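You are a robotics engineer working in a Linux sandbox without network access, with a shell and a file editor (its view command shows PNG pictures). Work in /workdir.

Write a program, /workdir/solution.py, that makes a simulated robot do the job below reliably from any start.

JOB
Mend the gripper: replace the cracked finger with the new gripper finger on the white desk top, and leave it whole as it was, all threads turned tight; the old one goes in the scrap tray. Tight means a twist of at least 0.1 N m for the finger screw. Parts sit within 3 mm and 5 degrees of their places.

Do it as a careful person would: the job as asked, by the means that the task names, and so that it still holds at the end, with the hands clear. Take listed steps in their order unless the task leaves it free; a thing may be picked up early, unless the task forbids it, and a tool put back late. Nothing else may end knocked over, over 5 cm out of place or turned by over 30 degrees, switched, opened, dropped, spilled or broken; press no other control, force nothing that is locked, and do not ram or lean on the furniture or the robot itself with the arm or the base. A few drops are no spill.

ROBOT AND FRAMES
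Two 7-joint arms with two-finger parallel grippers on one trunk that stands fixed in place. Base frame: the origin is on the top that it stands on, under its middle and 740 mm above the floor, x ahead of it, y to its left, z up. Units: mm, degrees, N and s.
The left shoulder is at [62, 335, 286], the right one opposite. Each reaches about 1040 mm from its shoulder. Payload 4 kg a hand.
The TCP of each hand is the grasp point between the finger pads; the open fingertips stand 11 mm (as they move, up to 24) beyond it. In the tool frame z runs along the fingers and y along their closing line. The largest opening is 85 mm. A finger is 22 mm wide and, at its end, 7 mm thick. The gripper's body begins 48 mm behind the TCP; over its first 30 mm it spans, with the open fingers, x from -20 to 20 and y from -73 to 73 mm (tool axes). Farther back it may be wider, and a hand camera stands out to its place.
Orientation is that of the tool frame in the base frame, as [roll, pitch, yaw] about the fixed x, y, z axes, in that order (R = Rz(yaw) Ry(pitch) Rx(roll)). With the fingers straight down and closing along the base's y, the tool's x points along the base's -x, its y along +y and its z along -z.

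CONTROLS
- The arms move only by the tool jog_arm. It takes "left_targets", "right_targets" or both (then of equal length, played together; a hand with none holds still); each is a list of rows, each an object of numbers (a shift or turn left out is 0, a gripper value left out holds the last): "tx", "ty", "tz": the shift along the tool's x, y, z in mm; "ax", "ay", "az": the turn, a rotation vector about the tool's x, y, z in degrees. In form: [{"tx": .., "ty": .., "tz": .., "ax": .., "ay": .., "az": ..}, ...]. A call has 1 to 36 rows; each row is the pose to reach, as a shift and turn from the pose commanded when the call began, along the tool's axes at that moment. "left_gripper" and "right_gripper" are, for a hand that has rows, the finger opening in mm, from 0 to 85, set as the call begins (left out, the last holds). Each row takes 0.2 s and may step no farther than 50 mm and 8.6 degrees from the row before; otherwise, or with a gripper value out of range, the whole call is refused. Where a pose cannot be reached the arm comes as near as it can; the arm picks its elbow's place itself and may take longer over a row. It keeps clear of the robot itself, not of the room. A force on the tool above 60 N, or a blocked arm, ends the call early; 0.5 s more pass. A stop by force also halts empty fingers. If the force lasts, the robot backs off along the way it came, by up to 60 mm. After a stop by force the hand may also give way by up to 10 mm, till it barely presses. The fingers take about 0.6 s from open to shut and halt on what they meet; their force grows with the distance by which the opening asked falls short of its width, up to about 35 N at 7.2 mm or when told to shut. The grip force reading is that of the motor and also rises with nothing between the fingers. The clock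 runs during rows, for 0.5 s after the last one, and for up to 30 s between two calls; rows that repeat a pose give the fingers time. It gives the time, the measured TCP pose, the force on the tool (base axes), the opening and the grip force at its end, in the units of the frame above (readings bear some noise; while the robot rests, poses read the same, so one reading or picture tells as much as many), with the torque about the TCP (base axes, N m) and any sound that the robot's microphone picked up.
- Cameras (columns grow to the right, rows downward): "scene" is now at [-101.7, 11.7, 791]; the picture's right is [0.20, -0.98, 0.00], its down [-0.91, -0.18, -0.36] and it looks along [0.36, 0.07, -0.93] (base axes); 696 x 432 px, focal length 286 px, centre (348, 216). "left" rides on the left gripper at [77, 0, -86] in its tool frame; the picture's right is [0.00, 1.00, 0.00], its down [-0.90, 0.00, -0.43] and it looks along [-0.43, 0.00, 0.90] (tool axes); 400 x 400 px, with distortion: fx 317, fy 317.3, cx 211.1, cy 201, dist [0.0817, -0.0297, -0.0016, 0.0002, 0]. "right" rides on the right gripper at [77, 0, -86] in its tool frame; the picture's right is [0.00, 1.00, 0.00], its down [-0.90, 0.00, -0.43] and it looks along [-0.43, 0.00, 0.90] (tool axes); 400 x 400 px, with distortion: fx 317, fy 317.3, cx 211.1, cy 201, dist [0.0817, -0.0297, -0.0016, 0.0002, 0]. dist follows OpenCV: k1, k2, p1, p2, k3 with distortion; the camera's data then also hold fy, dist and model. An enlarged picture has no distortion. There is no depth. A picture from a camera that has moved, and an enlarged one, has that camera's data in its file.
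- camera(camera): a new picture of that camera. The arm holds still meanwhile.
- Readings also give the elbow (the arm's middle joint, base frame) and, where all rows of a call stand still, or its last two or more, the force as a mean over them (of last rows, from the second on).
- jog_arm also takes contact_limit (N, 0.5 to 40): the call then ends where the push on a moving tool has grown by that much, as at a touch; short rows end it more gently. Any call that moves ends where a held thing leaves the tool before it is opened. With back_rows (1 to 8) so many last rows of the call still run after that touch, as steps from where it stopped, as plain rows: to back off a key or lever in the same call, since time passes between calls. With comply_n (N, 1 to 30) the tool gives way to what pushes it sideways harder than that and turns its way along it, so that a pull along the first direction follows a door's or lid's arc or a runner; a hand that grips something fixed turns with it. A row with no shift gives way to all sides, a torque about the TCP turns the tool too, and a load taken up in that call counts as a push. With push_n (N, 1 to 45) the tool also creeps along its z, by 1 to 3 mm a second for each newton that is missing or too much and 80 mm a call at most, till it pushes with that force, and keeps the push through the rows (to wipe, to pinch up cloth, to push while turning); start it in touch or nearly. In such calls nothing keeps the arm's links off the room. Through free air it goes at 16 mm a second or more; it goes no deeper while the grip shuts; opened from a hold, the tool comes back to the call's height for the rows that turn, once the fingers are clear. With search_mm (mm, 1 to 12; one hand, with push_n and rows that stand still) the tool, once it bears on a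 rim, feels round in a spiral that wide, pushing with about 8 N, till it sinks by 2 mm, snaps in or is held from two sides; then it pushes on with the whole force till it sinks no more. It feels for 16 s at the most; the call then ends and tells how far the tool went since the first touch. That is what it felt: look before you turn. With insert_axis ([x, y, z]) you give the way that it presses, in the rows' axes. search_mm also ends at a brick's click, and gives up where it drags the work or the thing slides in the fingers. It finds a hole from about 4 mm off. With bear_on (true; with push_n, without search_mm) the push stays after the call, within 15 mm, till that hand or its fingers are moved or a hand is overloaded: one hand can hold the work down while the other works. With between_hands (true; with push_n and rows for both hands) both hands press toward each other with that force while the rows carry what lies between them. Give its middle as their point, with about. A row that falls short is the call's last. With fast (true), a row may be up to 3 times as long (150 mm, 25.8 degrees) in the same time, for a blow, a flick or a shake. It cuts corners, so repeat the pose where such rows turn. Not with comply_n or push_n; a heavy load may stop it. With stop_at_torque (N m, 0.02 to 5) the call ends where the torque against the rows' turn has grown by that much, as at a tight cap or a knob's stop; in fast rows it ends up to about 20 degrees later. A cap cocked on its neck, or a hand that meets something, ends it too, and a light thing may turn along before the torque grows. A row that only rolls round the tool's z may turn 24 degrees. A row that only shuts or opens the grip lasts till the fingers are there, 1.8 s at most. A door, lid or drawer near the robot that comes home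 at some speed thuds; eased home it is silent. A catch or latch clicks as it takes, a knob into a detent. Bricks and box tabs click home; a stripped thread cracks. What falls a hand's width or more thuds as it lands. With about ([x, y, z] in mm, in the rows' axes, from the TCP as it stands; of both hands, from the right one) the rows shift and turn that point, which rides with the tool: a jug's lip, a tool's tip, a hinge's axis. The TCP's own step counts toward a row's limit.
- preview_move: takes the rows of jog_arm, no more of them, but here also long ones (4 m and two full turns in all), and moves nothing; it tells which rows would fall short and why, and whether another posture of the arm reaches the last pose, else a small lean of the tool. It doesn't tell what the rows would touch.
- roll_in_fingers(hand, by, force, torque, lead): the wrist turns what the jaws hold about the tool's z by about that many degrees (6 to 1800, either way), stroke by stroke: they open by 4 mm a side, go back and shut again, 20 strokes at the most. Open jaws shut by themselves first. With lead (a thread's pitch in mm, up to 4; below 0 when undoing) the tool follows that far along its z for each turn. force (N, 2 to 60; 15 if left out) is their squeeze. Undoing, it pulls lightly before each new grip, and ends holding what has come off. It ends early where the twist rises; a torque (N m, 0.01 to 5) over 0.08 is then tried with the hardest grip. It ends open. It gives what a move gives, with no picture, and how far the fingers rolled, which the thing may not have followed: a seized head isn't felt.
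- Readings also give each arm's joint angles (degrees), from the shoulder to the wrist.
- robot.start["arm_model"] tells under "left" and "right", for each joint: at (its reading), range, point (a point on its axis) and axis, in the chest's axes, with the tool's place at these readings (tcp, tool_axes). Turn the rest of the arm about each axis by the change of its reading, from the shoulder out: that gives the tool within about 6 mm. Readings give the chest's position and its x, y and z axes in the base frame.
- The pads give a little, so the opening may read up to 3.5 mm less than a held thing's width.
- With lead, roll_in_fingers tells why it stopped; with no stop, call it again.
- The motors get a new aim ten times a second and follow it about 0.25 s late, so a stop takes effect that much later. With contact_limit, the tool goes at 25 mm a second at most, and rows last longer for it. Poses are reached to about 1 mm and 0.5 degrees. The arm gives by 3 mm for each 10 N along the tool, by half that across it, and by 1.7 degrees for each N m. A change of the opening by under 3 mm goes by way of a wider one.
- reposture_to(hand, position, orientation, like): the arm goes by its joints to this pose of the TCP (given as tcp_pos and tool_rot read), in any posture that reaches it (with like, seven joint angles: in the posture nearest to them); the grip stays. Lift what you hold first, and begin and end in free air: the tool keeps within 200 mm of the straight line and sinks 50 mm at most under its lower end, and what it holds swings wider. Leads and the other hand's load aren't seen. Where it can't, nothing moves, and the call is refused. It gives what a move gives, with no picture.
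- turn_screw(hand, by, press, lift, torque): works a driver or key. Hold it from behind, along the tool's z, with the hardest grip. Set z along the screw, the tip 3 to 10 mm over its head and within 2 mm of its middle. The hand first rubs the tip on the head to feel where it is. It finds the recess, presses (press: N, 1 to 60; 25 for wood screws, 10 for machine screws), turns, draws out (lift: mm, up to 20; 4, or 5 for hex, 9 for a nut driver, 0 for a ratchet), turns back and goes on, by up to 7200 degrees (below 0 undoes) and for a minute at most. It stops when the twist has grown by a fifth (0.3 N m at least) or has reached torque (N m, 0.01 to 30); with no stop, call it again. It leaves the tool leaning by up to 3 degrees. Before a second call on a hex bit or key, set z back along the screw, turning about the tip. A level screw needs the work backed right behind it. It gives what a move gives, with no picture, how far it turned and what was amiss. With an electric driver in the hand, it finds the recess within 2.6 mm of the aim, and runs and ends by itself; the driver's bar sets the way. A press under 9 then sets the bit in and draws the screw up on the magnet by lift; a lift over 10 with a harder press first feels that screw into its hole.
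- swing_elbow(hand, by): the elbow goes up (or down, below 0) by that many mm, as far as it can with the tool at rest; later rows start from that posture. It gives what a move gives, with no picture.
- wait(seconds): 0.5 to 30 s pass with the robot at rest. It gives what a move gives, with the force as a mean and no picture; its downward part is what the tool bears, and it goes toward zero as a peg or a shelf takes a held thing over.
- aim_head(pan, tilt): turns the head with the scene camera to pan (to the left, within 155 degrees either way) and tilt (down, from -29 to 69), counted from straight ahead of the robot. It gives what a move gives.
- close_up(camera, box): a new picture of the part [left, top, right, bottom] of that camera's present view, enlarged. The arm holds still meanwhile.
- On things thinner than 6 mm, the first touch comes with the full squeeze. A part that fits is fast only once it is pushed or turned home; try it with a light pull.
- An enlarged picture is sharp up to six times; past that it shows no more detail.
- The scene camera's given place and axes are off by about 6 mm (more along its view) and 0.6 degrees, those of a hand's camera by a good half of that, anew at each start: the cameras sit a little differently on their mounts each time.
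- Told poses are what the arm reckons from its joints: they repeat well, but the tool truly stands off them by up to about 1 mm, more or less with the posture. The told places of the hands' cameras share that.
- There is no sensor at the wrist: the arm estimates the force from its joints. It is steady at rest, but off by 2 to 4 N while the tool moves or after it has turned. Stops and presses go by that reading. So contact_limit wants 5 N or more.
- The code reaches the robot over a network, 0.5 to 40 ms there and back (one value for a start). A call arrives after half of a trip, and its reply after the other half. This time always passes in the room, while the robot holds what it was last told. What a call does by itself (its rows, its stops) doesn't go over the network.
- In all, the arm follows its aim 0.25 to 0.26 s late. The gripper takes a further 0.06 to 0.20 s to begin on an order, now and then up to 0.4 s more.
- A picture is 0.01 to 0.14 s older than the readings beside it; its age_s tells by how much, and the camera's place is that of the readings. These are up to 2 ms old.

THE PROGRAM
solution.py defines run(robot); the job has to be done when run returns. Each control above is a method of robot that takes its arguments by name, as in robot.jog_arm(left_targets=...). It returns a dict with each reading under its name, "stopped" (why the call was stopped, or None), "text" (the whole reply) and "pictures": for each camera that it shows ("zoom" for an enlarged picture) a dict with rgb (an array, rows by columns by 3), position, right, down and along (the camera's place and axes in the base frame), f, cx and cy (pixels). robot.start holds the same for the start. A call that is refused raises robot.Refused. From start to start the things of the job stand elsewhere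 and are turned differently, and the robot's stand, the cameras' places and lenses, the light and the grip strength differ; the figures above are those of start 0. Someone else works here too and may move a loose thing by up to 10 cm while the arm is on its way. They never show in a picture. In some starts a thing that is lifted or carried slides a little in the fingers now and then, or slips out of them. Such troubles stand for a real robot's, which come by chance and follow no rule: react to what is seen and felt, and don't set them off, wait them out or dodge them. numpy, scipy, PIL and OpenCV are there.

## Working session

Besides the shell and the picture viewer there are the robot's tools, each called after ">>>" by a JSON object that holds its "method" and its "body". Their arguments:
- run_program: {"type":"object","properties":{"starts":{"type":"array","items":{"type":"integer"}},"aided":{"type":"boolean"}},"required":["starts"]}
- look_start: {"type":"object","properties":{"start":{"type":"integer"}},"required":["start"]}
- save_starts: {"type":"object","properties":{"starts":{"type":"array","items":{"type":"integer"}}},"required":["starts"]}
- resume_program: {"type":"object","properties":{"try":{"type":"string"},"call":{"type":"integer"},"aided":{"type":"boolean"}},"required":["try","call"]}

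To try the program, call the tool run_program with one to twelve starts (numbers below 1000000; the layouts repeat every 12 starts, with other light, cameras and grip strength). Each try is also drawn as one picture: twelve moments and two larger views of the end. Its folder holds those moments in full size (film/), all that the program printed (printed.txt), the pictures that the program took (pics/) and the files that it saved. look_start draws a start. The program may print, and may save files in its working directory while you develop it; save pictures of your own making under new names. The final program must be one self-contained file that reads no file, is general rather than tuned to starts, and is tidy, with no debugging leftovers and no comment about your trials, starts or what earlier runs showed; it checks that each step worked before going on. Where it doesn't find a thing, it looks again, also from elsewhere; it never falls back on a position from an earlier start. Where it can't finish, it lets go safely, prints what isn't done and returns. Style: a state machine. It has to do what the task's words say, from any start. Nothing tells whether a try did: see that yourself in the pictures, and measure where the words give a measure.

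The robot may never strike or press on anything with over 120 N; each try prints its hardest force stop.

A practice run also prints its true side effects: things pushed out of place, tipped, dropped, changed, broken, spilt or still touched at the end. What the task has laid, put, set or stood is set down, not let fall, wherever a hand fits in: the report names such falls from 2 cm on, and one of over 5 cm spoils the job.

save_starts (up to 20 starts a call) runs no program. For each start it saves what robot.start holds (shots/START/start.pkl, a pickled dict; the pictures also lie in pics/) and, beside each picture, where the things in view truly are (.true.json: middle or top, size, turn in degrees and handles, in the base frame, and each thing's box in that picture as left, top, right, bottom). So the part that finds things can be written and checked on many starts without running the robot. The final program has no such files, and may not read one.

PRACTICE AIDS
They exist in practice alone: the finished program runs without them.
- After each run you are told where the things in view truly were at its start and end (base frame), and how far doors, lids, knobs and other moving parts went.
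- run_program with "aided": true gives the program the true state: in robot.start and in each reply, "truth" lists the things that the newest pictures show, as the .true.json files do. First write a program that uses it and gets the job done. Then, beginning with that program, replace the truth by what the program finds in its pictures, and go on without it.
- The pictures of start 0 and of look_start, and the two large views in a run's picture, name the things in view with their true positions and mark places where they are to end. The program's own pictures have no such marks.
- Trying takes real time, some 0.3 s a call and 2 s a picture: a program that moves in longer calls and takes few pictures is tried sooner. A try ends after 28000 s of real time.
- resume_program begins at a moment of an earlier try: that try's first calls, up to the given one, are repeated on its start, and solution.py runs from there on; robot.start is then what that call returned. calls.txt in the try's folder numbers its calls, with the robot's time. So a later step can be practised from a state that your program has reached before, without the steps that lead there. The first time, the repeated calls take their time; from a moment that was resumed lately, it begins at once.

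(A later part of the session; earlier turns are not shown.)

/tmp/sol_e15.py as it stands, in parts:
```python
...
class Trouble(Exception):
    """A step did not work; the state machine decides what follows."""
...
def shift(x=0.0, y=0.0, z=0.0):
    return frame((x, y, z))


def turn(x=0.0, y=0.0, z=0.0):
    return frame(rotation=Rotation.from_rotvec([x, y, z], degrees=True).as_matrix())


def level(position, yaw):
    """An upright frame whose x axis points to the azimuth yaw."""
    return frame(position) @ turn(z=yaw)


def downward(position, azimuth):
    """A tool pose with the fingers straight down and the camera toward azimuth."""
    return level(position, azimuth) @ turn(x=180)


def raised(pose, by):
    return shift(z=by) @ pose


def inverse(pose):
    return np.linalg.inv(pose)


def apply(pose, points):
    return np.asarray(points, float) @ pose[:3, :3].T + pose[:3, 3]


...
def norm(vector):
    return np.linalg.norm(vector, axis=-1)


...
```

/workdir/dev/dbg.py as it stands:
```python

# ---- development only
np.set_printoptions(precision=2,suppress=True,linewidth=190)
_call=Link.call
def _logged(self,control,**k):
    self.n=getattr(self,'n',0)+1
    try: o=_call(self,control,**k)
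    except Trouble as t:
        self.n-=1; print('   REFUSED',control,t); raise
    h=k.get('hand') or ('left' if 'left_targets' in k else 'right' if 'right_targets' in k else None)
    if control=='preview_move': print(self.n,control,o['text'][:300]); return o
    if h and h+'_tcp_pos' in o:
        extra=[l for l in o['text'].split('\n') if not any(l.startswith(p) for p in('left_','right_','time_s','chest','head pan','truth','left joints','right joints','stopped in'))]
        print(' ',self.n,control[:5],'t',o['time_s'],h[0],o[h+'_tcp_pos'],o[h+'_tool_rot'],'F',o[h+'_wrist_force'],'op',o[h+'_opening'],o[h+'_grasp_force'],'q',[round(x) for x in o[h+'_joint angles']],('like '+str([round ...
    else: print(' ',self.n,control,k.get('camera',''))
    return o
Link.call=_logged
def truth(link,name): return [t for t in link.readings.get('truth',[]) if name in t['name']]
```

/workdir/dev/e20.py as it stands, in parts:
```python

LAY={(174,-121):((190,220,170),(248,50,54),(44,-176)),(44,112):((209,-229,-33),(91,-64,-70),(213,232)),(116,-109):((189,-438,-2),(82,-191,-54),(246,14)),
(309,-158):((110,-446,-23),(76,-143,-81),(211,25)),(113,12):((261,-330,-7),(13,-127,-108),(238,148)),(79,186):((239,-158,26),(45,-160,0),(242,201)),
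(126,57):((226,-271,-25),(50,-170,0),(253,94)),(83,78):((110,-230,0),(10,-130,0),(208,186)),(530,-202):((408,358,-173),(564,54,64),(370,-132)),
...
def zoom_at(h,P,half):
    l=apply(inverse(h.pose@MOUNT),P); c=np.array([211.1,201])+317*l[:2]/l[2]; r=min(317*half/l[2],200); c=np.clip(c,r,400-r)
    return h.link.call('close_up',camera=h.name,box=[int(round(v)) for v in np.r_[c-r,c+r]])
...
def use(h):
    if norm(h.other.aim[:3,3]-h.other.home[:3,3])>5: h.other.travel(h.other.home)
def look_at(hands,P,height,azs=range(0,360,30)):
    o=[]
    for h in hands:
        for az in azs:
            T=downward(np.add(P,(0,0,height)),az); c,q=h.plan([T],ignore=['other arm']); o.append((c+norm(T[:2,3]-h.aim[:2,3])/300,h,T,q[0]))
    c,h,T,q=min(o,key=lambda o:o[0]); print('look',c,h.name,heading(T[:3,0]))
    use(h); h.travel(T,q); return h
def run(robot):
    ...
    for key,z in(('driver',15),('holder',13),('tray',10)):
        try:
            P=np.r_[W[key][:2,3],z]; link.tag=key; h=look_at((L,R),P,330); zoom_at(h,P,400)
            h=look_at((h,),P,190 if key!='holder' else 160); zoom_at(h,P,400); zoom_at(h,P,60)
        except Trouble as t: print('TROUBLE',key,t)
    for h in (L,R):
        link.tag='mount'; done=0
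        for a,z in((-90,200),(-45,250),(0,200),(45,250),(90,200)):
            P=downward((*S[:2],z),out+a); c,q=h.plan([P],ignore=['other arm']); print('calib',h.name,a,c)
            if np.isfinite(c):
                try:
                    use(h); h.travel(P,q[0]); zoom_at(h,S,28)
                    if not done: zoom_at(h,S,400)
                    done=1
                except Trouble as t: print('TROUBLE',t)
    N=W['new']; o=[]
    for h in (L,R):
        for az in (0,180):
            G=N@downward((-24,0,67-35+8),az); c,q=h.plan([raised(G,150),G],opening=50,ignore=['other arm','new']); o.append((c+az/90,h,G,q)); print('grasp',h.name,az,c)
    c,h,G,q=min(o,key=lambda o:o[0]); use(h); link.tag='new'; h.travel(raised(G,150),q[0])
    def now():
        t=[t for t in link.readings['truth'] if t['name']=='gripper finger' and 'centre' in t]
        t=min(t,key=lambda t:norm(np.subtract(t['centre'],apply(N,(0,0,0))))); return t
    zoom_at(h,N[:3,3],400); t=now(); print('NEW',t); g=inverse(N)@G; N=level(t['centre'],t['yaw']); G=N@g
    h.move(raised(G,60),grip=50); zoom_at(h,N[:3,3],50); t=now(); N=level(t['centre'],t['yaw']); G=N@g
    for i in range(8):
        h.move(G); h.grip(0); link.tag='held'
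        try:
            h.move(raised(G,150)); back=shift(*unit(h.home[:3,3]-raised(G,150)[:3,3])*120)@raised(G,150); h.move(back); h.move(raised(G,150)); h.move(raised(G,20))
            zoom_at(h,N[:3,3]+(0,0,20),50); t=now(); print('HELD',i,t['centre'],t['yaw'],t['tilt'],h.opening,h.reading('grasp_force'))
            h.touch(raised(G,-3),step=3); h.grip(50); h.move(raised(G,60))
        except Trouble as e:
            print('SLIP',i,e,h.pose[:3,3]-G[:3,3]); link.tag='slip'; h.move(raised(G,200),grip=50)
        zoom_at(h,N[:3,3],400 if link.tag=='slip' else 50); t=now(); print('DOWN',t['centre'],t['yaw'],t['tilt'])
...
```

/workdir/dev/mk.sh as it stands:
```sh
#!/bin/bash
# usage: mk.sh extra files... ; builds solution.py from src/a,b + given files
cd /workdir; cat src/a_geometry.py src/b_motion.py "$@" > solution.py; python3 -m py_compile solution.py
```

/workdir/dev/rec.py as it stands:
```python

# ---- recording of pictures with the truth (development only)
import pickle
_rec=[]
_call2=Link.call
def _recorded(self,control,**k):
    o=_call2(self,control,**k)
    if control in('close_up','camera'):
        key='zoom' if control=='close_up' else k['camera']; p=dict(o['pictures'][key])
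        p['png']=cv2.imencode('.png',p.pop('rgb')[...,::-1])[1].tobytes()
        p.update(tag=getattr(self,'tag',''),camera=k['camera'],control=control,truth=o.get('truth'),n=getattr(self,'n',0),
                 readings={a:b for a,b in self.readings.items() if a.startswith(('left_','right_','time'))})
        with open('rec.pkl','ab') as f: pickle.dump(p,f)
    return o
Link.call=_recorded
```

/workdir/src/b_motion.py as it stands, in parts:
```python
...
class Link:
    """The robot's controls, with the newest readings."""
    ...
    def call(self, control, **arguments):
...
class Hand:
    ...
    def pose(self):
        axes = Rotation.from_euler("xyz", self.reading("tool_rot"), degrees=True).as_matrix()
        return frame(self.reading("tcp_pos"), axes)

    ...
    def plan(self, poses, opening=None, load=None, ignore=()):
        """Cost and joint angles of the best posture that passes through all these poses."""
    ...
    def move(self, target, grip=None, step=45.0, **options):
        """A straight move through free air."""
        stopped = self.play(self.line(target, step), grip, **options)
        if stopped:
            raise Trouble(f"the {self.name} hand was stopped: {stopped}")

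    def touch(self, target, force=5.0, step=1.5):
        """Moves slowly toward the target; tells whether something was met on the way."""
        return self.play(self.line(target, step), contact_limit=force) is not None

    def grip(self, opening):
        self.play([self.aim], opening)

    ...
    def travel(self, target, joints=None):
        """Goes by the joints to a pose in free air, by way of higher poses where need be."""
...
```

>>> {"method": "run_program", "body": {"starts": [24,25,26,29], "aided": true}}

```text
start 24: the program ran to its end; ended at 145 s after 85 calls; force stops 0; side effects: none; picture: runs/035_start24/film.png
truly, at the start (base frame, mm): gripper finger middle [174.0, -121.0, 35.0], turned 86.0 degrees; gripper finger middle [110.0, -29.0, 109.0], turned -90.0 degrees; cracked finger middle [110.0, 69.0, 109.0], turned 90.0 degrees; scrap tray top [44.0, -176.0, 4.0], turned 39.0 degrees; screw holder middle [248.0, 50.0, 7.0], turned 54.0 degrees
truly, at the end (base frame, mm): gripper finger middle [212.0, -237.0, 6.0], turned -83.0 degrees; gripper finger middle [110.0, -29.0, 109.0], turned -90.0 degrees; finger screw middle [110.0, -49.0, 77.0], turned 90.0 degrees; cracked finger middle [110.0, 69.0, 109.0], turned 90.0 degrees; scrap tray top [44.0, -176.0, 4.0], turned 39.0 degrees; scrap tray middle [44.0, -176.0, 14.0], turned 39.0 degrees; screw holder middle [248.0, 50.0, 7.0], turned 54.0 degrees; cross screwdriver middle [191.0, 181.0, 15.0], turned 179.0 degrees; leaflet middle [-179.0, 29.0, 133.0], turned 88.0 degrees
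, 0.0, 85.9] F [0.8, 0.2, -1.0] op 22.0 36.9 q [97, 43, 32, 97, -29, 49, -138]   
  69 jog_a t 127.0 l [171.7, -146.1, 225.4] [179.9, 0.0, 85.9] F [0.7, 1.3, -0.5] op 22.0 36.6 q [100, 31, 38, 86, -20, 70, -146]   
  70 jog_a t 128.3 l [219.8, -44.8, 269.8] [179.9, -0.1, 85.9] F [1.6, 1.1, 1.0] op 22.0 37.0 q [98, 18, 41, 96, -12, 71, -140]   
  71 jog_a t 130.2 l [172.6, -145.3, 225.4] [179.9, 0.0, 85.9] F [1.6, 1.0, -0.2] op 22.0 36.8 q [100, 31, 38, 86, -20, 70, -145]   
  72 jog_a t 132.0 l [172.0, -146.0, 95.3] [179.9, 0.0, 85.9] F [2.8, 1.5, -0.8] op 22.0 36.8 q [97, 41, 33, 96, -27, 52, -140]   
  73 close_up left
HELD 1 [173.0, -122.0, 55.0] 86.0 0 22.0 36.8
  74 jog_a t 134.4 l [171.5, -145.7, 74.7] [179.9, 0.0, 85.9] F [-1.0, 0.3, -0.1] op 22.0 36.7 q [97, 43, 32, 97, -28, 49, -138]  STOP stopped in row 8 (left hand): the force on the tool changed by as much as was asked; the commanded pose now li 
  75 jog_a t 135.4 l [171.5, -145.7, 74.6] [179.9, 0.0, 85.9] F [-1.0, 0.3, -0.4] op 49.5 0.1 q [97, 43, 32, 97, -28, 49, -138]   
  76 jog_a t 136.3 l [171.7, -145.7, 135.5] [179.9, 0.1, 85.9] F [-1.4, 1.3, 1.0] op 49.5 0.1 q [98, 37, 35, 94, -24, 57, -142]   
  77 close_up left
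DOWN [173.0, -122.0, 35.0] 86.0 0
  78 jog_a t 137.1 l [171.9, -145.7, 135.0] [179.9, 0.0, 85.9] F [-1.9, 1.9, 0.9] op 49.5 0.0 q [98, 37, 35, 94, -24, 57, -142]   
  79 jog_a t 138.0 l [172.0, -145.9, 74.6] [179.9, -0.1, 85.9] F [-1.2, -0.5, 0.9] op 49.5 0.0 q [96, 43, 32, 97, -28, 49, -139]   
  80 jog_a t 139.8 l [171.2, -145.7, 74.8] [-179.7, 0.0, 86.3] F [-1.8, -0.5, 0.6] op 22.0 37.7 q [96, 42, 31, 97, -28, 49, -139]   
  81 jog_a t 141.2 l [172.3, -145.8, 225.6] [-179.7, 0.0, 86.3] F [-1.9, 0.2, -0.8] op 22.0 36.6 q [99, 31, 37, 85, -20, 70, -146]   
  82 jog_a t 142.4 l [220.3, -45.3, 270.6] [-179.6, 0.0, 86.3] F [-2.3, -2.4, -0.4] op 0.0 26.9 q [96, 18, 40, 96, -12, 71, -140]   ['heard: thud']
  83 jog_a t 143.2 l [217.6, -47.7, 267.7] [-179.5, -0.2, 86.0] F [-3.3, 0.7, 0.3] op 0.0 27.0 q [97, 18, 40, 96, -13, 71, -140]  STOP stopped in row 2 (left hand): the held thing left the tool; the commanded pose is now the measured one 
SLIP 2 the left hand was stopped: stopped in row 2 (left hand): the held thing left the tool; the commanded pose is now the measured one [ 46.27  98.24 192.7 ]
  84 jog_a t 145.1 l [174.7, -144.4, 277.7] [179.7, 0.1, 86.4] F [-1.4, 1.0, 0.4] op 49.5 0.2 q [99, 28, 37, 80, -16, 78, -148]   
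  85 close_up left
DOWN [212.0, -237.0, 6.0] -83.0 131

start 25: the program ran to its end; ended at 217 s after 153 calls; force stops 0; side effects: none; picture: runs/035_start25/film.png
truly, at the start (base frame, mm): gripper finger middle [44.0, 112.0, 35.0], turned -66.0 degrees; gripper finger middle [190.0, 29.0, 109.0], turned 90.0 degrees; cracked finger middle [190.0, -69.0, 109.0], turned -90.0 degrees; scrap tray top [213.0, 232.0, 4.0], turned -92.0 degrees; leaflet middle [464.0, -40.0, 133.0], turned -83.0 degrees; cross screwdriver middle [209.0, -229.0, 15.0], turned -33.0 degrees; tape measure middle [760.0, 440.0, 33.0], turned 115.0 degrees; screw holder middle [91.0, -64.0, 7.0], turned -70.0 degrees; scrap tray middle [213.0, 232.0, 14.0], turned -92.0 degrees
truly, at the end (base frame, mm): gripper finger middle [45.0, 116.0, 35.0], turned -67.0 degrees; scrap tray middle [213.0, 232.0, 14.0], turned -92.0 degrees; screw holder middle [91.0, -64.0, 7.0], turned -70.0 degrees; cross screwdriver middle [209.0, -229.0, 15.0], turned -33.0 degrees
[103, 25, 15, 90, -7, 65, -153]   
  135 jog_a t 195.6 r [34.8, 136.8, 94.6] [180.0, 0.2, -66.0] F [0.1, 0.7, -0.7] op 22.0 41.9 q [101, 36, 12, 100, -10, 45, -150]   
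  136 close_up right
HELD 6 [45.0, 116.0, 55.0] -66.0 0 22.0 41.9
  137 jog_a t 198.0 r [34.6, 136.8, 74.3] [180.0, 0.2, -66.0] F [0.0, -0.5, 1.5] op 22.0 41.6 q [101, 38, 12, 101, -11, 42, -149]  STOP stopped in row 8 (right hand): the force on the tool changed by as much as was asked; the commanded pose now l 
  138 jog_a t 199.1 r [34.6, 136.7, 74.2] [180.0, 0.1, -66.0] F [-0.3, -0.7, 0.6] op 49.6 0.1 q [101, 38, 12, 101, -11, 42, -149]   
  139 jog_a t 200.8 r [35.3, 136.7, 134.5] [180.0, 0.1, -66.1] F [-0.2, 0.1, 0.5] op 49.6 0.0 q [102, 32, 14, 98, -9, 51, -151]   
  140 close_up right
DOWN [45.0, 116.0, 35.0] -66.0 0
  141 jog_a t 201.5 r [35.4, 137.8, 134.4] [180.0, 0.1, -66.1] F [-0.5, -0.2, 0.1] op 49.6 0.0 q [102, 32, 14, 97, -9, 51, -151]   
  142 jog_a t 203.2 r [36.0, 138.0, 75.0] [180.0, 0.2, -66.0] F [-1.2, -1.6, 0.4] op 49.6 0.1 q [101, 38, 12, 101, -11, 42, -149]   
  143 jog_a t 204.3 r [36.0, 138.1, 75.1] [180.0, 0.2, -66.0] F [-1.6, -1.3, 0.4] op 22.0 41.7 q [101, 38, 12, 101, -11, 42, -149]   
  144 jog_a t 206.3 r [35.2, 137.4, 224.6] [180.0, 0.2, -66.1] F [-1.1, -0.6, 1.7] op 22.0 42.0 q [103, 26, 15, 90, -7, 66, -152]   
  145 jog_a t 207.6 r [106.6, 48.9, 264.1] [-179.9, 0.1, -66.1] F [-1.6, -0.6, 0.0] op 22.0 41.9 q [97, 13, 17, 101, -4, 67, -144]   
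  146 jog_a t 209.5 r [36.1, 137.9, 224.8] [180.0, -0.1, -66.1] F [-2.1, -0.4, -1.6] op 22.0 41.8 q [102, 26, 14, 89, -6, 66, -153]   
  147 jog_a t 211.3 r [35.5, 138.5, 95.3] [180.0, -0.1, -66.0] F [-1.3, -1.0, -1.0] op 22.0 41.9 q [101, 36, 12, 99, -10, 46, -150]   
  148 close_up right
HELD 7 [45.0, 117.0, 56.0] -67.0 1 22.0 41.9
  149 jog_a t 213.6 r [35.3, 138.1, 74.9] [180.0, 0.0, -66.1] F [-0.7, -0.4, 1.6] op 22.0 42.8 q [100, 38, 11, 100, -10, 43, -150]  STOP stopped in row 8 (right hand): the force on the tool changed by as much as was asked; the commanded pose now l 
  150 jog_a t 214.8 r [35.3, 138.1, 74.8] [180.0, 0.0, -66.1] F [-0.2, -1.0, 1.0] op 49.6 0.1 q [100, 38, 11, 100, -10, 43, -150]   
  151 jog_a t 216.4 r [35.5, 137.9, 134.1] [180.0, -0.1, -66.1] F [0.1, 1.1, 1.3] op 49.6 0.1 q [102, 32, 13, 97, -9, 52, -151]   
  152 close_up right
DOWN [45.0, 116.0, 35.0] -67.0 0
  153 jog_a t 217.2 r [36.3, 137.8, 134.3] [180.0, 0.0, -67.1] F [0.1, 2.1, -0.1] op 49.6 0.1 q [102, 32, 13, 97, -9, 52, -152]

start 26: the program ran to its end; ended at 197 s after 146 calls; force stops 0; side effects: none; picture: runs/035_start26/film.png
truly, at the start (base frame, mm): gripper finger middle [116.0, -109.0, 35.0], turned -176.0 degrees; gripper finger middle [190.0, -171.0, 109.0], turned 90.0 degrees; cracked finger middle [190.0, -269.0, 109.0], turned -90.0 degrees; scrap tray top [246.0, 14.0, 4.0], turned -85.0 degrees; safety goggles middle [530.0, -660.0, 37.0], turned -105.0 degrees; leaflet middle [485.0, -238.0, 133.0], turned -83.0 degrees; cross screwdriver middle [189.0, -438.0, 15.0], turned -2.0 degrees; scrap tray middle [246.0, 14.0, 14.0], turned -85.0 degrees
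truly, at the end (base frame, mm): gripper finger middle [120.0, -107.0, 35.0], turned -175.0 degrees; gripper finger middle [190.0, -171.0, 109.0], turned 90.0 degrees; finger screw middle [190.0, -173.0, 77.0], turned -90.0 degrees; finger screw middle [190.0, -151.0, 77.0], turned -90.0 degrees; finger screw middle [190.0, -267.0, 77.0], turned -90.0 degrees; finger screw middle [190.0, -289.0, 77.0], turned -90.0 degrees; cracked finger middle [190.0, -269.0, 109.0], turned -90.0 degrees; scrap tray top [246.0, 14.0, 4.0], turned -85.0 degrees; screw holder middle [82.0, -191.0, 7.0], turned -54.0 degrees; scrap tray middle [246.0, 14.0, 14.0], turned -85.0 degrees; leaflet middle [485.0, -238.0, 133.0], turned -83.0 degrees; cross screwdriver middle [189.0, -438.0, 15.0], turned -2.0 degrees
 22.2 q [75, 23, -6, 94, 3, 64, 94]   
  128 jog_a t 177.1 l [143.6, -106.1, 94.8] [-179.9, 0.0, -176.0] F [-2.3, 1.3, 0.7] op 22.1 21.4 q [76, 34, -5, 104, 4, 42, 94]   
  129 close_up left
HELD 6 [119.0, -107.0, 55.0] -176.0 0 22.1 21.4
  130 jog_a t 179.2 l [143.5, -106.9, 77.9] [-179.9, 0.0, -176.0] F [3.6, -0.2, 0.9] op 22.1 21.5 q [76, 36, -5, 105, 4, 40, 93]  STOP stopped in row 8 (left hand): the force on the tool changed by as much as was asked; the commanded pose now li 
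  131 jog_a t 181.1 l [142.1, -106.2, 77.7] [180.0, 0.0, -176.0] F [3.4, -0.5, 0.3] op 50.0 0.1 q [76, 36, -5, 105, 4, 40, 93]   
  132 jog_a t 182.0 l [141.0, -105.4, 134.3] [-179.8, 0.0, -176.0] F [3.1, -1.1, -0.4] op 50.0 0.0 q [75, 30, -6, 102, 4, 48, 93]   
  133 close_up left
DOWN [120.0, -108.0, 35.0] -175.0 0
  134 jog_a t 182.8 l [143.2, -105.5, 134.2] [-179.9, 0.0, -175.0] F [3.0, -1.5, -0.4] op 50.0 0.1 q [75, 30, -6, 102, 4, 48, 92]   
  135 jog_a t 183.9 l [142.1, -105.1, 74.4] [-179.9, 0.0, -175.0] F [1.8, -1.1, 0.2] op 50.0 0.1 q [76, 36, -4, 105, 4, 39, 92]   
  136 jog_a t 185.5 l [142.9, -105.3, 74.2] [-179.9, 0.0, -175.0] F [2.1, -0.9, 0.3] op 22.1 22.2 q [76, 36, -4, 105, 4, 39, 92]   
  137 jog_a t 187.0 l [142.2, -105.3, 225.1] [-179.9, 0.0, -175.0] F [1.7, 0.1, -0.3] op 22.1 21.7 q [75, 23, -6, 94, 3, 64, 94]   
  138 jog_a t 188.3 l [200.0, -10.1, 271.6] [-180.0, 0.0, -175.0] F [0.2, -1.4, -1.2] op 22.1 21.9 q [63, 11, -5, 102, 1, 68, 106]   
  139 jog_a t 190.1 l [143.0, -104.9, 224.3] [-179.9, 0.0, -175.0] F [3.2, -0.2, 0.8] op 22.1 21.5 q [75, 23, -6, 94, 3, 63, 93]   
  140 jog_a t 192.0 l [142.3, -105.3, 94.4] [-179.9, 0.0, -175.0] F [2.1, 0.5, -0.1] op 22.1 21.8 q [76, 34, -5, 104, 4, 42, 92]   
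  141 close_up left
HELD 7 [119.0, -107.0, 55.0] -175.0 0 22.1 21.8
  142 jog_a t 194.4 l [142.7, -105.4, 74.3] [-179.9, 0.0, -175.0] F [0.2, -1.0, 1.5] op 22.1 22.0 q [76, 36, -5, 105, 5, 39, 92]  STOP stopped in row 8 (left hand): the force on the tool changed by as much as was asked; the commanded pose now li 
  143 jog_a t 195.5 l [142.7, -105.4, 74.2] [-180.0, 0.0, -175.0] F [0.4, -1.2, 1.1] op 50.0 0.0 q [76, 36, -5, 105, 5, 39, 92]   
  144 jog_a t 196.6 l [144.1, -106.1, 135.6] [-179.9, 0.0, -175.0] F [0.1, -1.5, -0.6] op 50.0 0.1 q [74, 30, -7, 102, 4, 49, 92]   
  145 close_up left
DOWN [120.0, -107.0, 35.0] -175.0 0
  146 jog_a t 197.4 l [144.0, -105.1, 135.3] [-180.0, 0.0, -175.0] F [-0.4, -1.6, -0.3] op 50.0 0.0 q [74, 30, -7, 102, 4, 49, 92]

start 29: the program ran to its end; ended at 218 s after 151 calls; force stops 0; side effects: none; picture: runs/035_start29/film.png
truly, at the start (base frame, mm): gripper finger middle [79.0, 186.0, 35.0], turned -1.0 degrees; gripper finger middle [190.0, 29.0, 109.0], turned 90.0 degrees; cracked finger middle [190.0, -69.0, 109.0], turned -90.0 degrees; scrap tray top [242.0, 201.0, 4.0], turned -80.0 degrees; leaflet middle [479.0, -56.0, 133.0], turned -83.0 degrees; cross screwdriver middle [239.0, -158.0, 15.0], turned 26.0 degrees; scrap tray middle [242.0, 201.0, 14.0], turned -80.0 degrees; tape measure middle [760.0, 440.0, 33.0], turned 115.0 degrees
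truly, at the end (base frame, mm): gripper finger middle [78.0, 186.0, 35.0], turned -1.0 degrees; gripper finger middle [190.0, 29.0, 109.0], turned 90.0 degrees; cracked finger middle [190.0, -69.0, 109.0], turned -90.0 degrees; scrap tray middle [242.0, 201.0, 14.0], turned -80.0 degrees; screw holder middle [69.0, -147.0, 7.0], turned -59.0 degrees; cross screwdriver middle [239.0, -158.0, 15.0], turned 26.0 degrees
.3 r [54.9, 186.3, 224.7] [-179.8, 0.1, -1.1] F [0.6, 1.6, -2.0] op 22.0 25.7 q [88, 32, -4, 79, 2, 69, -93]   
  133 jog_a t 197.6 r [55.1, 185.8, 94.5] [-179.8, 0.1, -1.1] F [-0.8, 1.0, -0.9] op 22.0 26.1 q [88, 41, -3, 89, 3, 50, -94]   
  134 close_up right
HELD 6 [79.0, 185.0, 55.0] -1.0 1 22.0 26.1
  135 jog_a t 200.2 r [55.3, 186.2, 73.9] [-179.8, 0.0, -1.1] F [2.3, 0.5, 1.1] op 22.0 25.7 q [89, 43, -3, 90, 3, 47, -94]  STOP stopped in row 8 (right hand): the force on the tool changed by as much as was asked; the commanded pose now l 
  136 jog_a t 201.3 r [55.3, 186.2, 73.8] [-179.8, 0.0, -1.1] F [2.2, 0.6, 0.3] op 49.9 0.0 q [89, 43, -3, 90, 3, 47, -94]   
  137 jog_a t 203.0 r [55.0, 186.6, 133.7] [-179.9, 0.0, -1.1] F [-0.8, 0.5, -0.9] op 49.9 0.0 q [88, 38, -3, 87, 2, 56, -93]   
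  138 close_up right
DOWN [79.0, 186.0, 35.0] -1.0 0
  139 jog_a t 203.8 r [55.0, 186.6, 133.9] [-179.8, 0.0, -1.1] F [-0.8, 0.4, -0.7] op 49.9 0.1 q [88, 38, -3, 87, 2, 56, -93]   
  140 jog_a t 204.9 r [54.6, 186.5, 73.8] [-179.9, 0.0, -1.1] F [0.0, -1.0, -0.4] op 49.9 0.0 q [89, 43, -3, 90, 2, 47, -94]   
  141 jog_a t 206.5 r [54.6, 186.6, 74.2] [179.9, 0.0, -1.1] F [0.0, -1.0, -0.4] op 22.0 25.9 q [89, 43, -3, 90, 2, 48, -94]   
  142 jog_a t 207.9 r [54.0, 186.4, 224.2] [179.8, 0.0, -1.1] F [-0.3, -0.4, -2.2] op 22.0 25.6 q [89, 32, -3, 78, 2, 70, -93]   
  143 jog_a t 209.2 r [119.1, 92.5, 263.1] [179.9, 0.0, -1.1] F [0.5, 0.3, -1.4] op 22.0 26.1 q [80, 19, -3, 92, 1, 69, -84]   
  144 jog_a t 211.1 r [55.7, 187.0, 224.8] [179.9, 0.0, -1.2] F [-0.6, -1.8, -0.6] op 22.0 26.0 q [88, 32, -4, 78, 2, 70, -93]   
  145 jog_a t 213.0 r [54.3, 186.8, 95.3] [179.9, 0.0, -1.1] F [-0.1, -0.8, -0.6] op 22.0 25.3 q [88, 41, -3, 89, 3, 51, -94]   
  146 close_up right
HELD 7 [78.0, 186.0, 56.0] -1.0 0 22.0 25.3
  147 jog_a t 215.4 r [53.9, 186.9, 74.2] [179.9, 0.0, -1.1] F [-0.1, 0.3, 1.9] op 22.0 25.9 q [89, 43, -3, 90, 3, 48, -94]  STOP stopped in row 8 (right hand): the force on the tool changed by as much as was asked; the commanded pose now l 
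  148 jog_a t 216.5 r [53.9, 186.8, 74.1] [179.9, 0.0, -1.1] F [-0.1, 0.3, 1.3] op 49.9 0.0 q [89, 43, -3, 90, 3, 48, -94]   
  149 jog_a t 217.6 r [55.1, 186.9, 135.0] [-179.8, 0.0, -0.6] F [0.5, 0.6, -1.2] op 49.9 0.0 q [88, 38, -3, 86, 2, 56, -93]   
  150 close_up right
DOWN [78.0, 186.0, 35.0] -1.0 0
  151 jog_a t 218.4 r [54.1, 186.6, 135.0] [-179.9, 0.0, -0.6] F [0.5, 0.8, -1.3] op 49.9 0.0 q [88, 38, -3, 86, 2, 56, -93]
```

```bash
cd /workdir; python3 - <<'E'
p='dev/dbg.py'; s=open(p).read()
s=s.replace("_call=Link.call\n","_call=Link.call\n_print=print\ndef log(*a):\n    with open('log.txt','a') as f: _print(*a,file=f)\ndef print(*a): log(*a); _print(*a)\n")
s=s.replace("    if control=='preview_move': print(","    if control=='preview_move': log(").replace("        print(' ',self.n,control[:5]","        log(' ',self.n,control[:5]").replace("else: print(' ',self.n,control,k.get","else: log(' ',self.n,control,k.get")
s=s.replace("k.get('camera',''))","k.get('camera',''),'t',o.get('time_s'))")
open(p,'w').write(s)
E
cat dev/dbg.py; for s in 24 25 26 29; do echo == $s; grep -E "^(HELD|SLIP|DOWN|NEW|look|calib|grasp|TROUBLE|   REF)|heard|leant" runs/035_start$s/printed.txt | cut -c1-150 | tr '\n' ';'; echo; done; ls -la runs/035_start24
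```

```text
# ---- development only
np.set_printoptions(precision=2,suppress=True,linewidth=190)
_call=Link.call
_print=print
def log(*a):
    with open('log.txt','a') as f: _print(*a,file=f)
def print(*a): log(*a); _print(*a)
def _logged(self,control,**k):
    self.n=getattr(self,'n',0)+1
    try: o=_call(self,control,**k)
    except Trouble as t:
        self.n-=1; print('   REFUSED',control,t); raise
    h=k.get('hand') or ('left' if 'left_targets' in k else 'right' if 'right_targets' in k else None)
    if control=='preview_move': log(self.n,control,o['text'][:300]); return o
    if h and h+'_tcp_pos' in o:
        extra=[l for l in o['text'].split('\n') if not any(l.startswith(p) for p in('left_','right_','time_s','chest','head pan','truth','left joints','right joints','stopped in'))]
        log(' ',self.n,control[:5],'t',o['time_s'],h[0],o[h+'_tcp_pos'],o[h+'_tool_rot'],'F',o[h+'_wrist_force'],'op',o[h+'_opening'],o[h+'_grasp_force'],'q',[round(x) for x in o[h+'_joint angles']],('like '+str([round(x) for x in k['like']])) if 'like' in k else '','STOP '+o['stopped'][:110] if o['stopped'] else '',extra or '')
    else: log(' ',self.n,control,k.get('camera',''),'t',o.get('time_s'))
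    return o
Link.call=_logged
def truth(link,name): return [t for t in link.readings.get('truth',[]) if name in t['name']]
== 24
look 0.8117669015111134 left -30.00000000000003;look 0.9627340030402524 left -30.00000000000003;look 0.6684623101777064 left -59.999999999999986;look 0.0255074129485717 left -59.999999999999986;look 1.1950889543783794 left -90.00000000000001;look 0.01296925695710454 left -149.99999999999997;calib left -90 0.17257120840287948;calib left -45 0.14711560284538672;calib left 0 0.9754801398810169;calib left 45 0.5508909198050509;calib left 90 0.1841271167034283;calib right -90 0.006146996043036185;calib right -45 0.011493137202902659;calib right 0 0.004415960456345748;calib right 45 0.011508487016801955;calib right 90 0.012615451428784152;grasp left 0 0.8118213102207004;grasp left 180 0.012382578782293496;grasp right 0 inf;grasp right 180 inf;NEW {'name': 'gripper finger', 'centre': [174.0, -121.0, 35.0], 'size': [64.0, 24.0, 70.0], 'yaw': 86.0, 'tilt': 0, 'foot_top_z': [0.0, 70.0]};HELD 0 [173.0, -121.0, 53.0] 86.0 3 22.0 36.9;DOWN [173.0, -122.0, 35.0] 86.0 0;HELD 1 [173.0, -122.0, 55.0] 86.0 0 22.0 36.8;DOWN [173.0, -122.0, 35.0] 86.0 0;  82 jog_a t 142.4 l [220.3, -45.3, 270.6] [-179.6, 0.0, 86.3] F [-2.3, -2.4, -0.4] op 0.0 26.9 q [96, 18, 40, 96, -12, 71, -140]   ['heard: thud'];SLIP 2 the left hand was stopped: stopped in row 2 (left hand): the held thing left the tool; the commanded pose is now the measured one [ 46.27  98.2;DOWN [212.0, -237.0, 6.0] -83.0 131;
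== 25
look 0.7309741115342637 right 29.999999999999996;look 0.805417733477142 right 29.999999999999996;look 0.750866195550097 right 89.99999999999999;look 0.22626418751207195 right 89.99999999999999;look 0.7033254692447442 left -30.00000000000003;look 0.874410401862475 left -30.00000000000003;calib left -90 0.026797174701403127;calib left -45 0.011869464170295812;calib left 0 0.00341690935899689;calib left 45 0.01176493760498916;calib left 90 0.003851615165267645;calib right -90 0.13632204895330424;calib right -45 0.7897204130772105;calib right 0 0.581224358124913;calib right 45 0.04988014037576241;calib right 90 0.08139548288773238;grasp left 0 inf;grasp left 180 inf;grasp right 0 0.7611522618207452;grasp right 180 0.014217741470463792;NEW {'name': 'gripper finger', 'centre': [44.0, 112.0, 35.0], 'size': [64.0, 24.0, 70.0], 'yaw': -66.0, 'tilt': 0, 'foot_top_z': [0.0, 70.0]};HELD 0 [44.0, 113.0, 55.0] -66.0 1 22.0 41.8;DOWN [44.0, 113.0, 35.0] -66.0 0;HELD 1 [44.0, 113.0, 55.0] -66.0 1 22.0 42.0;DOWN [44.0, 114.0, 35.0] -66.0 0;HELD 2 [44.0, 113.0, 56.0] -66.0 1 22.0 41.6;DOWN [44.0, 113.0, 35.0] -66.0 0;HELD 3 [44.0, 115.0, 56.0] -66.0 0 22.0 42.2;DOWN [45.0, 114.0, 35.0] -66.0 0;HELD 4 [46.0, 115.0, 56.0] -66.0 0 22.0 42.2;DOWN [45.0, 115.0, 35.0] -66.0 0;HELD 5 [46.0, 115.0, 55.0] -66.0 1 22.0 42.2;DOWN [45.0, 115.0, 35.0] -66.0 0;HELD 6 [45.0, 116.0, 55.0] -66.0 0 22.0 41.9;DOWN [45.0, 116.0, 35.0] -66.0 0;HELD 7 [45.0, 117.0, 56.0] -67.0 1 22.0 41.9;DOWN [45.0, 116.0, 35.0] -67.0 0;
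== 26
look 0.9451718995041211 right -30.00000000000003;look 0.9959843612731372 right -30.00000000000003;look 1.0761773201869442 right 89.99999999999999;look inf right 0.0;look 0.951461821894816 right 59.99999999999999;look 0.003093891764045716 right 59.99999999999999;calib left -90 inf;calib left -45 1.4433453824218763;calib left 0 0.4347421798494839;calib left 45 0.5178008213063018;calib left 90 0.06445681179473524;calib right -90 inf;calib right -45 2.2941839921297866;calib right 0 inf;calib right 45 0.8595359319915767;calib right 90 inf;grasp left 0 2.5028672081287295;grasp left 180 2.4970737298486383;grasp right 0 inf;grasp right 180 inf;NEW {'name': 'gripper finger', 'centre': [116.0, -109.0, 35.0], 'size': [64.0, 24.0, 70.0], 'yaw': -176.0, 'tilt': 0, 'foot_top_z': [0.0, 70.0]};HELD 0 [116.0, -109.0, 55.0] -176.0 0 22.1 21.7;DOWN [116.0, -109.0, 35.0] -176.0 0;HELD 1 [115.0, -109.0, 54.0] -176.0 0 22.1 22.1;DOWN [115.0, -109.0, 35.0] -176.0 0;HELD 2 [115.0, -109.0, 55.0] -176.0 0 22.1 21.9;DOWN [115.0, -109.0, 35.0] -176.0 0;HELD 3 [116.0, -109.0, 55.0] -176.0 1 22.1 21.2;DOWN [118.0, -108.0, 35.0] -176.0 0;HELD 4 [119.0, -108.0, 56.0] -176.0 0 22.1 21.5;DOWN [118.0, -108.0, 35.0] -176.0 0;HELD 5 [118.0, -107.0, 56.0] -176.0 1 22.1 21.7;DOWN [118.0, -108.0, 35.0] -176.0 0;HELD 6 [119.0, -107.0, 55.0] -176.0 0 22.1 21.4;DOWN [120.0, -108.0, 35.0] -175.0 0;HELD 7 [119.0, -107.0, 55.0] -175.0 0 22.1 21.8;DOWN [120.0, -107.0, 35.0] -175.0 0;
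== 29
look 0.7249025482047161 right 29.999999999999996;look 0.1887010038469492 right 29.999999999999996;look 0.7851055581894909 right 89.99999999999999;look inf right 0.0;look 0.6305382554216458 left -30.00000000000003;look 0.38400366816171655 left -30.00000000000003;calib left -90 0.026737978457924694;calib left -45 0.011786968988819448;calib left 0 0.003395385743614153;calib left 45 0.011682731811469598;calib left 90 0.0038311368080939;calib right -90 0.13623255523896682;calib right -45 0.7880008217511703;calib right 0 0.5817811507512646;calib right 45 0.050035474186239055;calib right 90 0.08156161874199824;grasp left 0 inf;grasp left 180 inf;grasp right 0 0.5900672499249887;grasp right 180 0.5887214343008945;NEW {'name': 'gripper finger', 'centre': [79.0, 186.0, 35.0], 'size': [64.0, 24.0, 70.0], 'yaw': -1.0, 'tilt': 0, 'foot_top_z': [0.0, 70.0]};HELD 0 [79.0, 186.0, 55.0] -1.0 0 22.0 25.5;DOWN [79.0, 186.0, 35.0] -1.0 0;HELD 1 [79.0, 186.0, 55.0] -1.0 0 22.0 26.3;DOWN [79.0, 186.0, 35.0] -1.0 0;HELD 2 [79.0, 186.0, 55.0] -1.0 0 22.0 25.8;DOWN [79.0, 186.0, 35.0] -1.0 0;HELD 3 [78.0, 186.0, 55.0] -1.0 1 22.0 25.4;DOWN [78.0, 186.0, 35.0] -1.0 0;HELD 4 [78.0, 186.0, 56.0] -1.0 1 22.0 25.5;DOWN [78.0, 186.0, 35.0] -1.0 0;HELD 5 [79.0, 185.0, 56.0] -1.0 0 22.0 25.5;DOWN [79.0, 186.0, 35.0] -1.0 0;HELD 6 [79.0, 185.0, 55.0] -1.0 1 22.0 26.1;DOWN [79.0, 186.0, 35.0] -1.0 0;HELD 7 [78.0, 186.0, 56.0] -1.0 0 22.0 25.3;DOWN [78.0, 186.0, 35.0] -1.0 0;
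total 9988
drwxr-xr-x  4 agent agent    4096 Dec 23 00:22 .
drwxr-xr-x 59 agent agent    4096 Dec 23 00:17 ..
-rw-r--r--  1 agent agent    1693 Jan  1  1970 calls.txt
drwxr-xr-x  2 agent agent    4096 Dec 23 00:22 film
-rw-r--r--  1 agent agent 1364958 Jan  1  1970 film.png
drwxr-xr-x  2 agent agent    4096 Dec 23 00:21 pics
-rw-r--r--  1 agent agent    9411 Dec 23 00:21 printed.txt
-rw-r--r--  1 agent agent 8790796 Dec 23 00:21 rec.pkl
-rw-r--r--  1 agent agent   24811 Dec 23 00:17 solution.py
```

View /workdir/runs/035_start24/film.png

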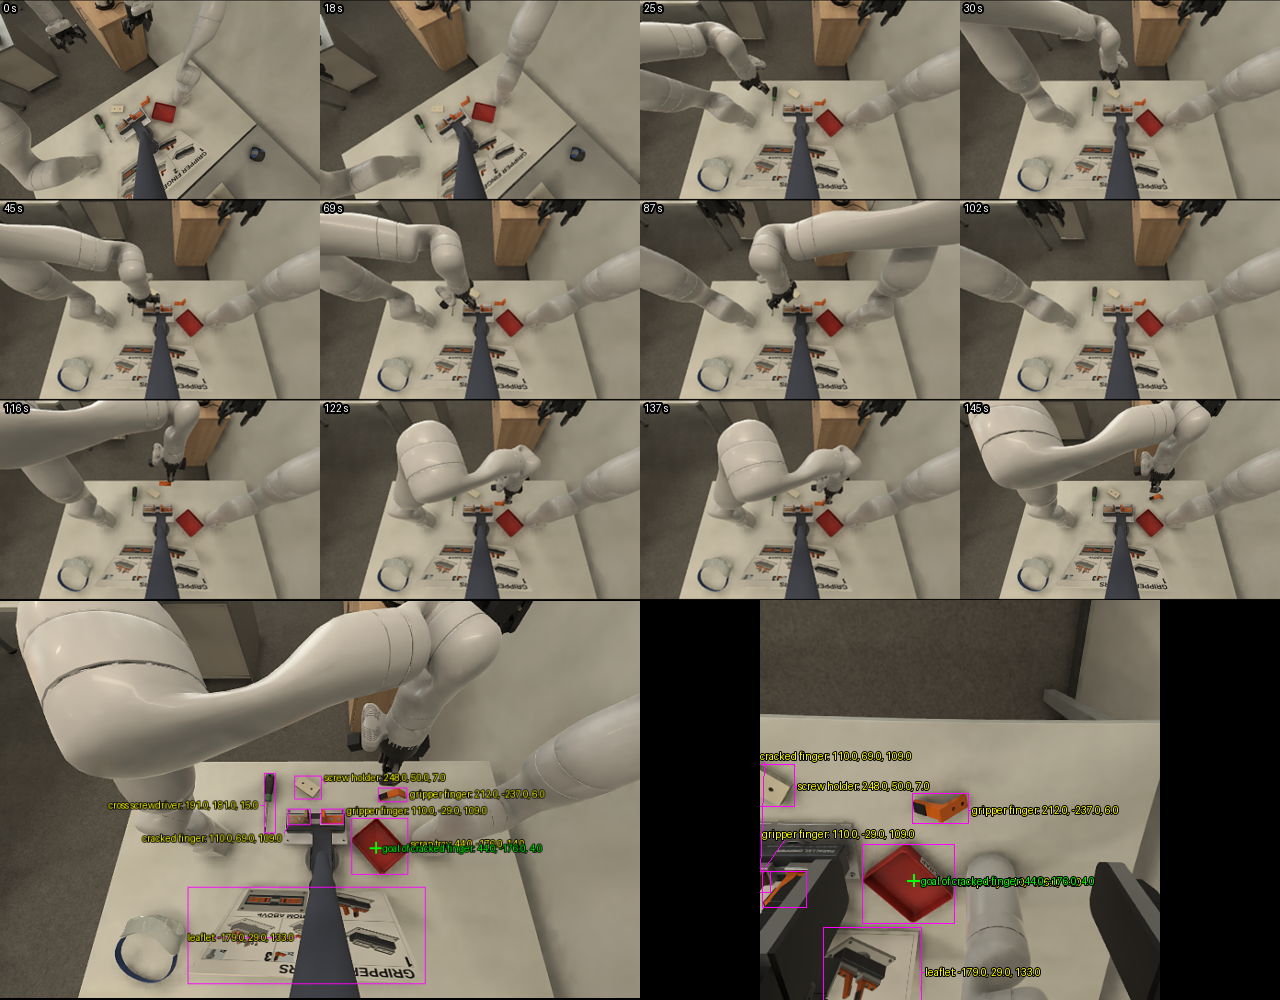

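```bash
cd /workdir
python3 - <<'E'
s=open('dev/e20.py').read()
s=s.replace("for i in range(8):","for i in range(1):").replace("(190,220,170)","(191,181,179)").replace("(45,-160,0)","(69,-147,-59)")
s=s.replace("print('calib',h.name,a,c)","log('calib',h.name,a,c)").replace("print('look'","log('look'").replace("print('grasp'","log('grasp'").replace("print('NEW'","log('NEW'")
s=s.replace("use(h); h.travel(T,q); return h","\n    if not np.isfinite(c): raise Trouble('no view')\n    use(h); h.travel(T,q); return h")
s+='''
    h.move(raised(G,150)); link.tag='driver'
    for i in range(5):
        d=truth(link,'driver')
        if not d:
            h=look_at((L,R),W['driver'][:3,3],330); zoom_at(h,W['driver'][:3,3],400); d=truth(link,'driver')
        d=d[0]; print('DRV',d['centre'],d['yaw'],d['tilt']); D0=level(d['centre'],d['yaw'])@shift(-102); room.things['driver']=[(D0@shift(102),(102,16,16))]
        opts=[]
        for k in (L,R):
            for pen,g in neck_grasps():
                P=D0@g; c,q=k.plan([raised(P,150),raised(P,60),P],opening=50,ignore=['driver','other arm'])
                opts.append((c+pen+norm(P[:2,3]-k.arm.shoulder[:2])/100,k,g,q))
        c,A,g,q=min(opts,key=lambda o:o[0]); P=D0@g; use(A)
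        if not np.isfinite(c): print('cannot pick'); return
        if i==0 or link.tag=='slip' or h is not A: A.travel(raised(P,150),q[0])
        h=A; link.tag='driver'; A.move(raised(P,70),grip=50); zoom_at(A,P[:3,3],400); d=truth(link,'driver')
        if d and norm(np.subtract(d[0]['centre'],apply(D0,(102,0,0))))>4: print('MOVED',d[0]['centre']); link.tag='slip'; A.move(raised(P,150)); continue
        A.move(P); A.grip(0); t0=link.readings['time_s']
        def rel(what):
            zoom_at(A,A.pose[:3,3],400); d=truth(link,'driver')[0]; print('  ',what,round(link.readings['time_s']-t0),apply(inverse(A.pose),d['centre']),d['tilt'],A.opening,end=';') if 0 else print('  ',what,round(link.readings['time_s']-t0),apply(inverse(A.pose),d['centre']),d['tilt'],A.opening)
        try:
            link.tag='held driver'; A.move(raised(P,150)); rel('up'); link.call('wait',seconds=12); rel('still')
            for k in range(3): A.move(raised(P,90)); A.move(raised(P,170))
            rel('moved'); A.move(raised(P,15)); A.touch(raised(P,-3),step=3); A.grip(50); A.move(raised(P,70))
        except Trouble as e:
            print('SLIP',i,round(link.readings['time_s']-t0),e,A.pose[:3,3]-P[:3,3]); link.tag='slip'; A.move(raised(P,200),grip=50)
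        zoom_at(A,P[:3,3],400)
def neck_grasps():
    for az,pitch,roll in itertools.product((0,180),(0,-12,12,-24,24,-34,34),(0,-14,14)):
        yield (pitch/20)**2+(roll/12)**2+az/180, shift(90)@turn(x=roll)@turn(y=pitch)@downward((0,0,13),az)
'''
s=s.replace("print('  ',what,round(link.readings['time_s']-t0),apply(inverse(A.pose),d['centre']),d['tilt'],A.opening,end=';') if 0 else print('  ',what","log('REL',what")
open('dev/e21.py','w').write(s)
E
dev/mk.sh dev/dbg.py dev/rec.py dev/e21.py
```

```text
(no output)
```

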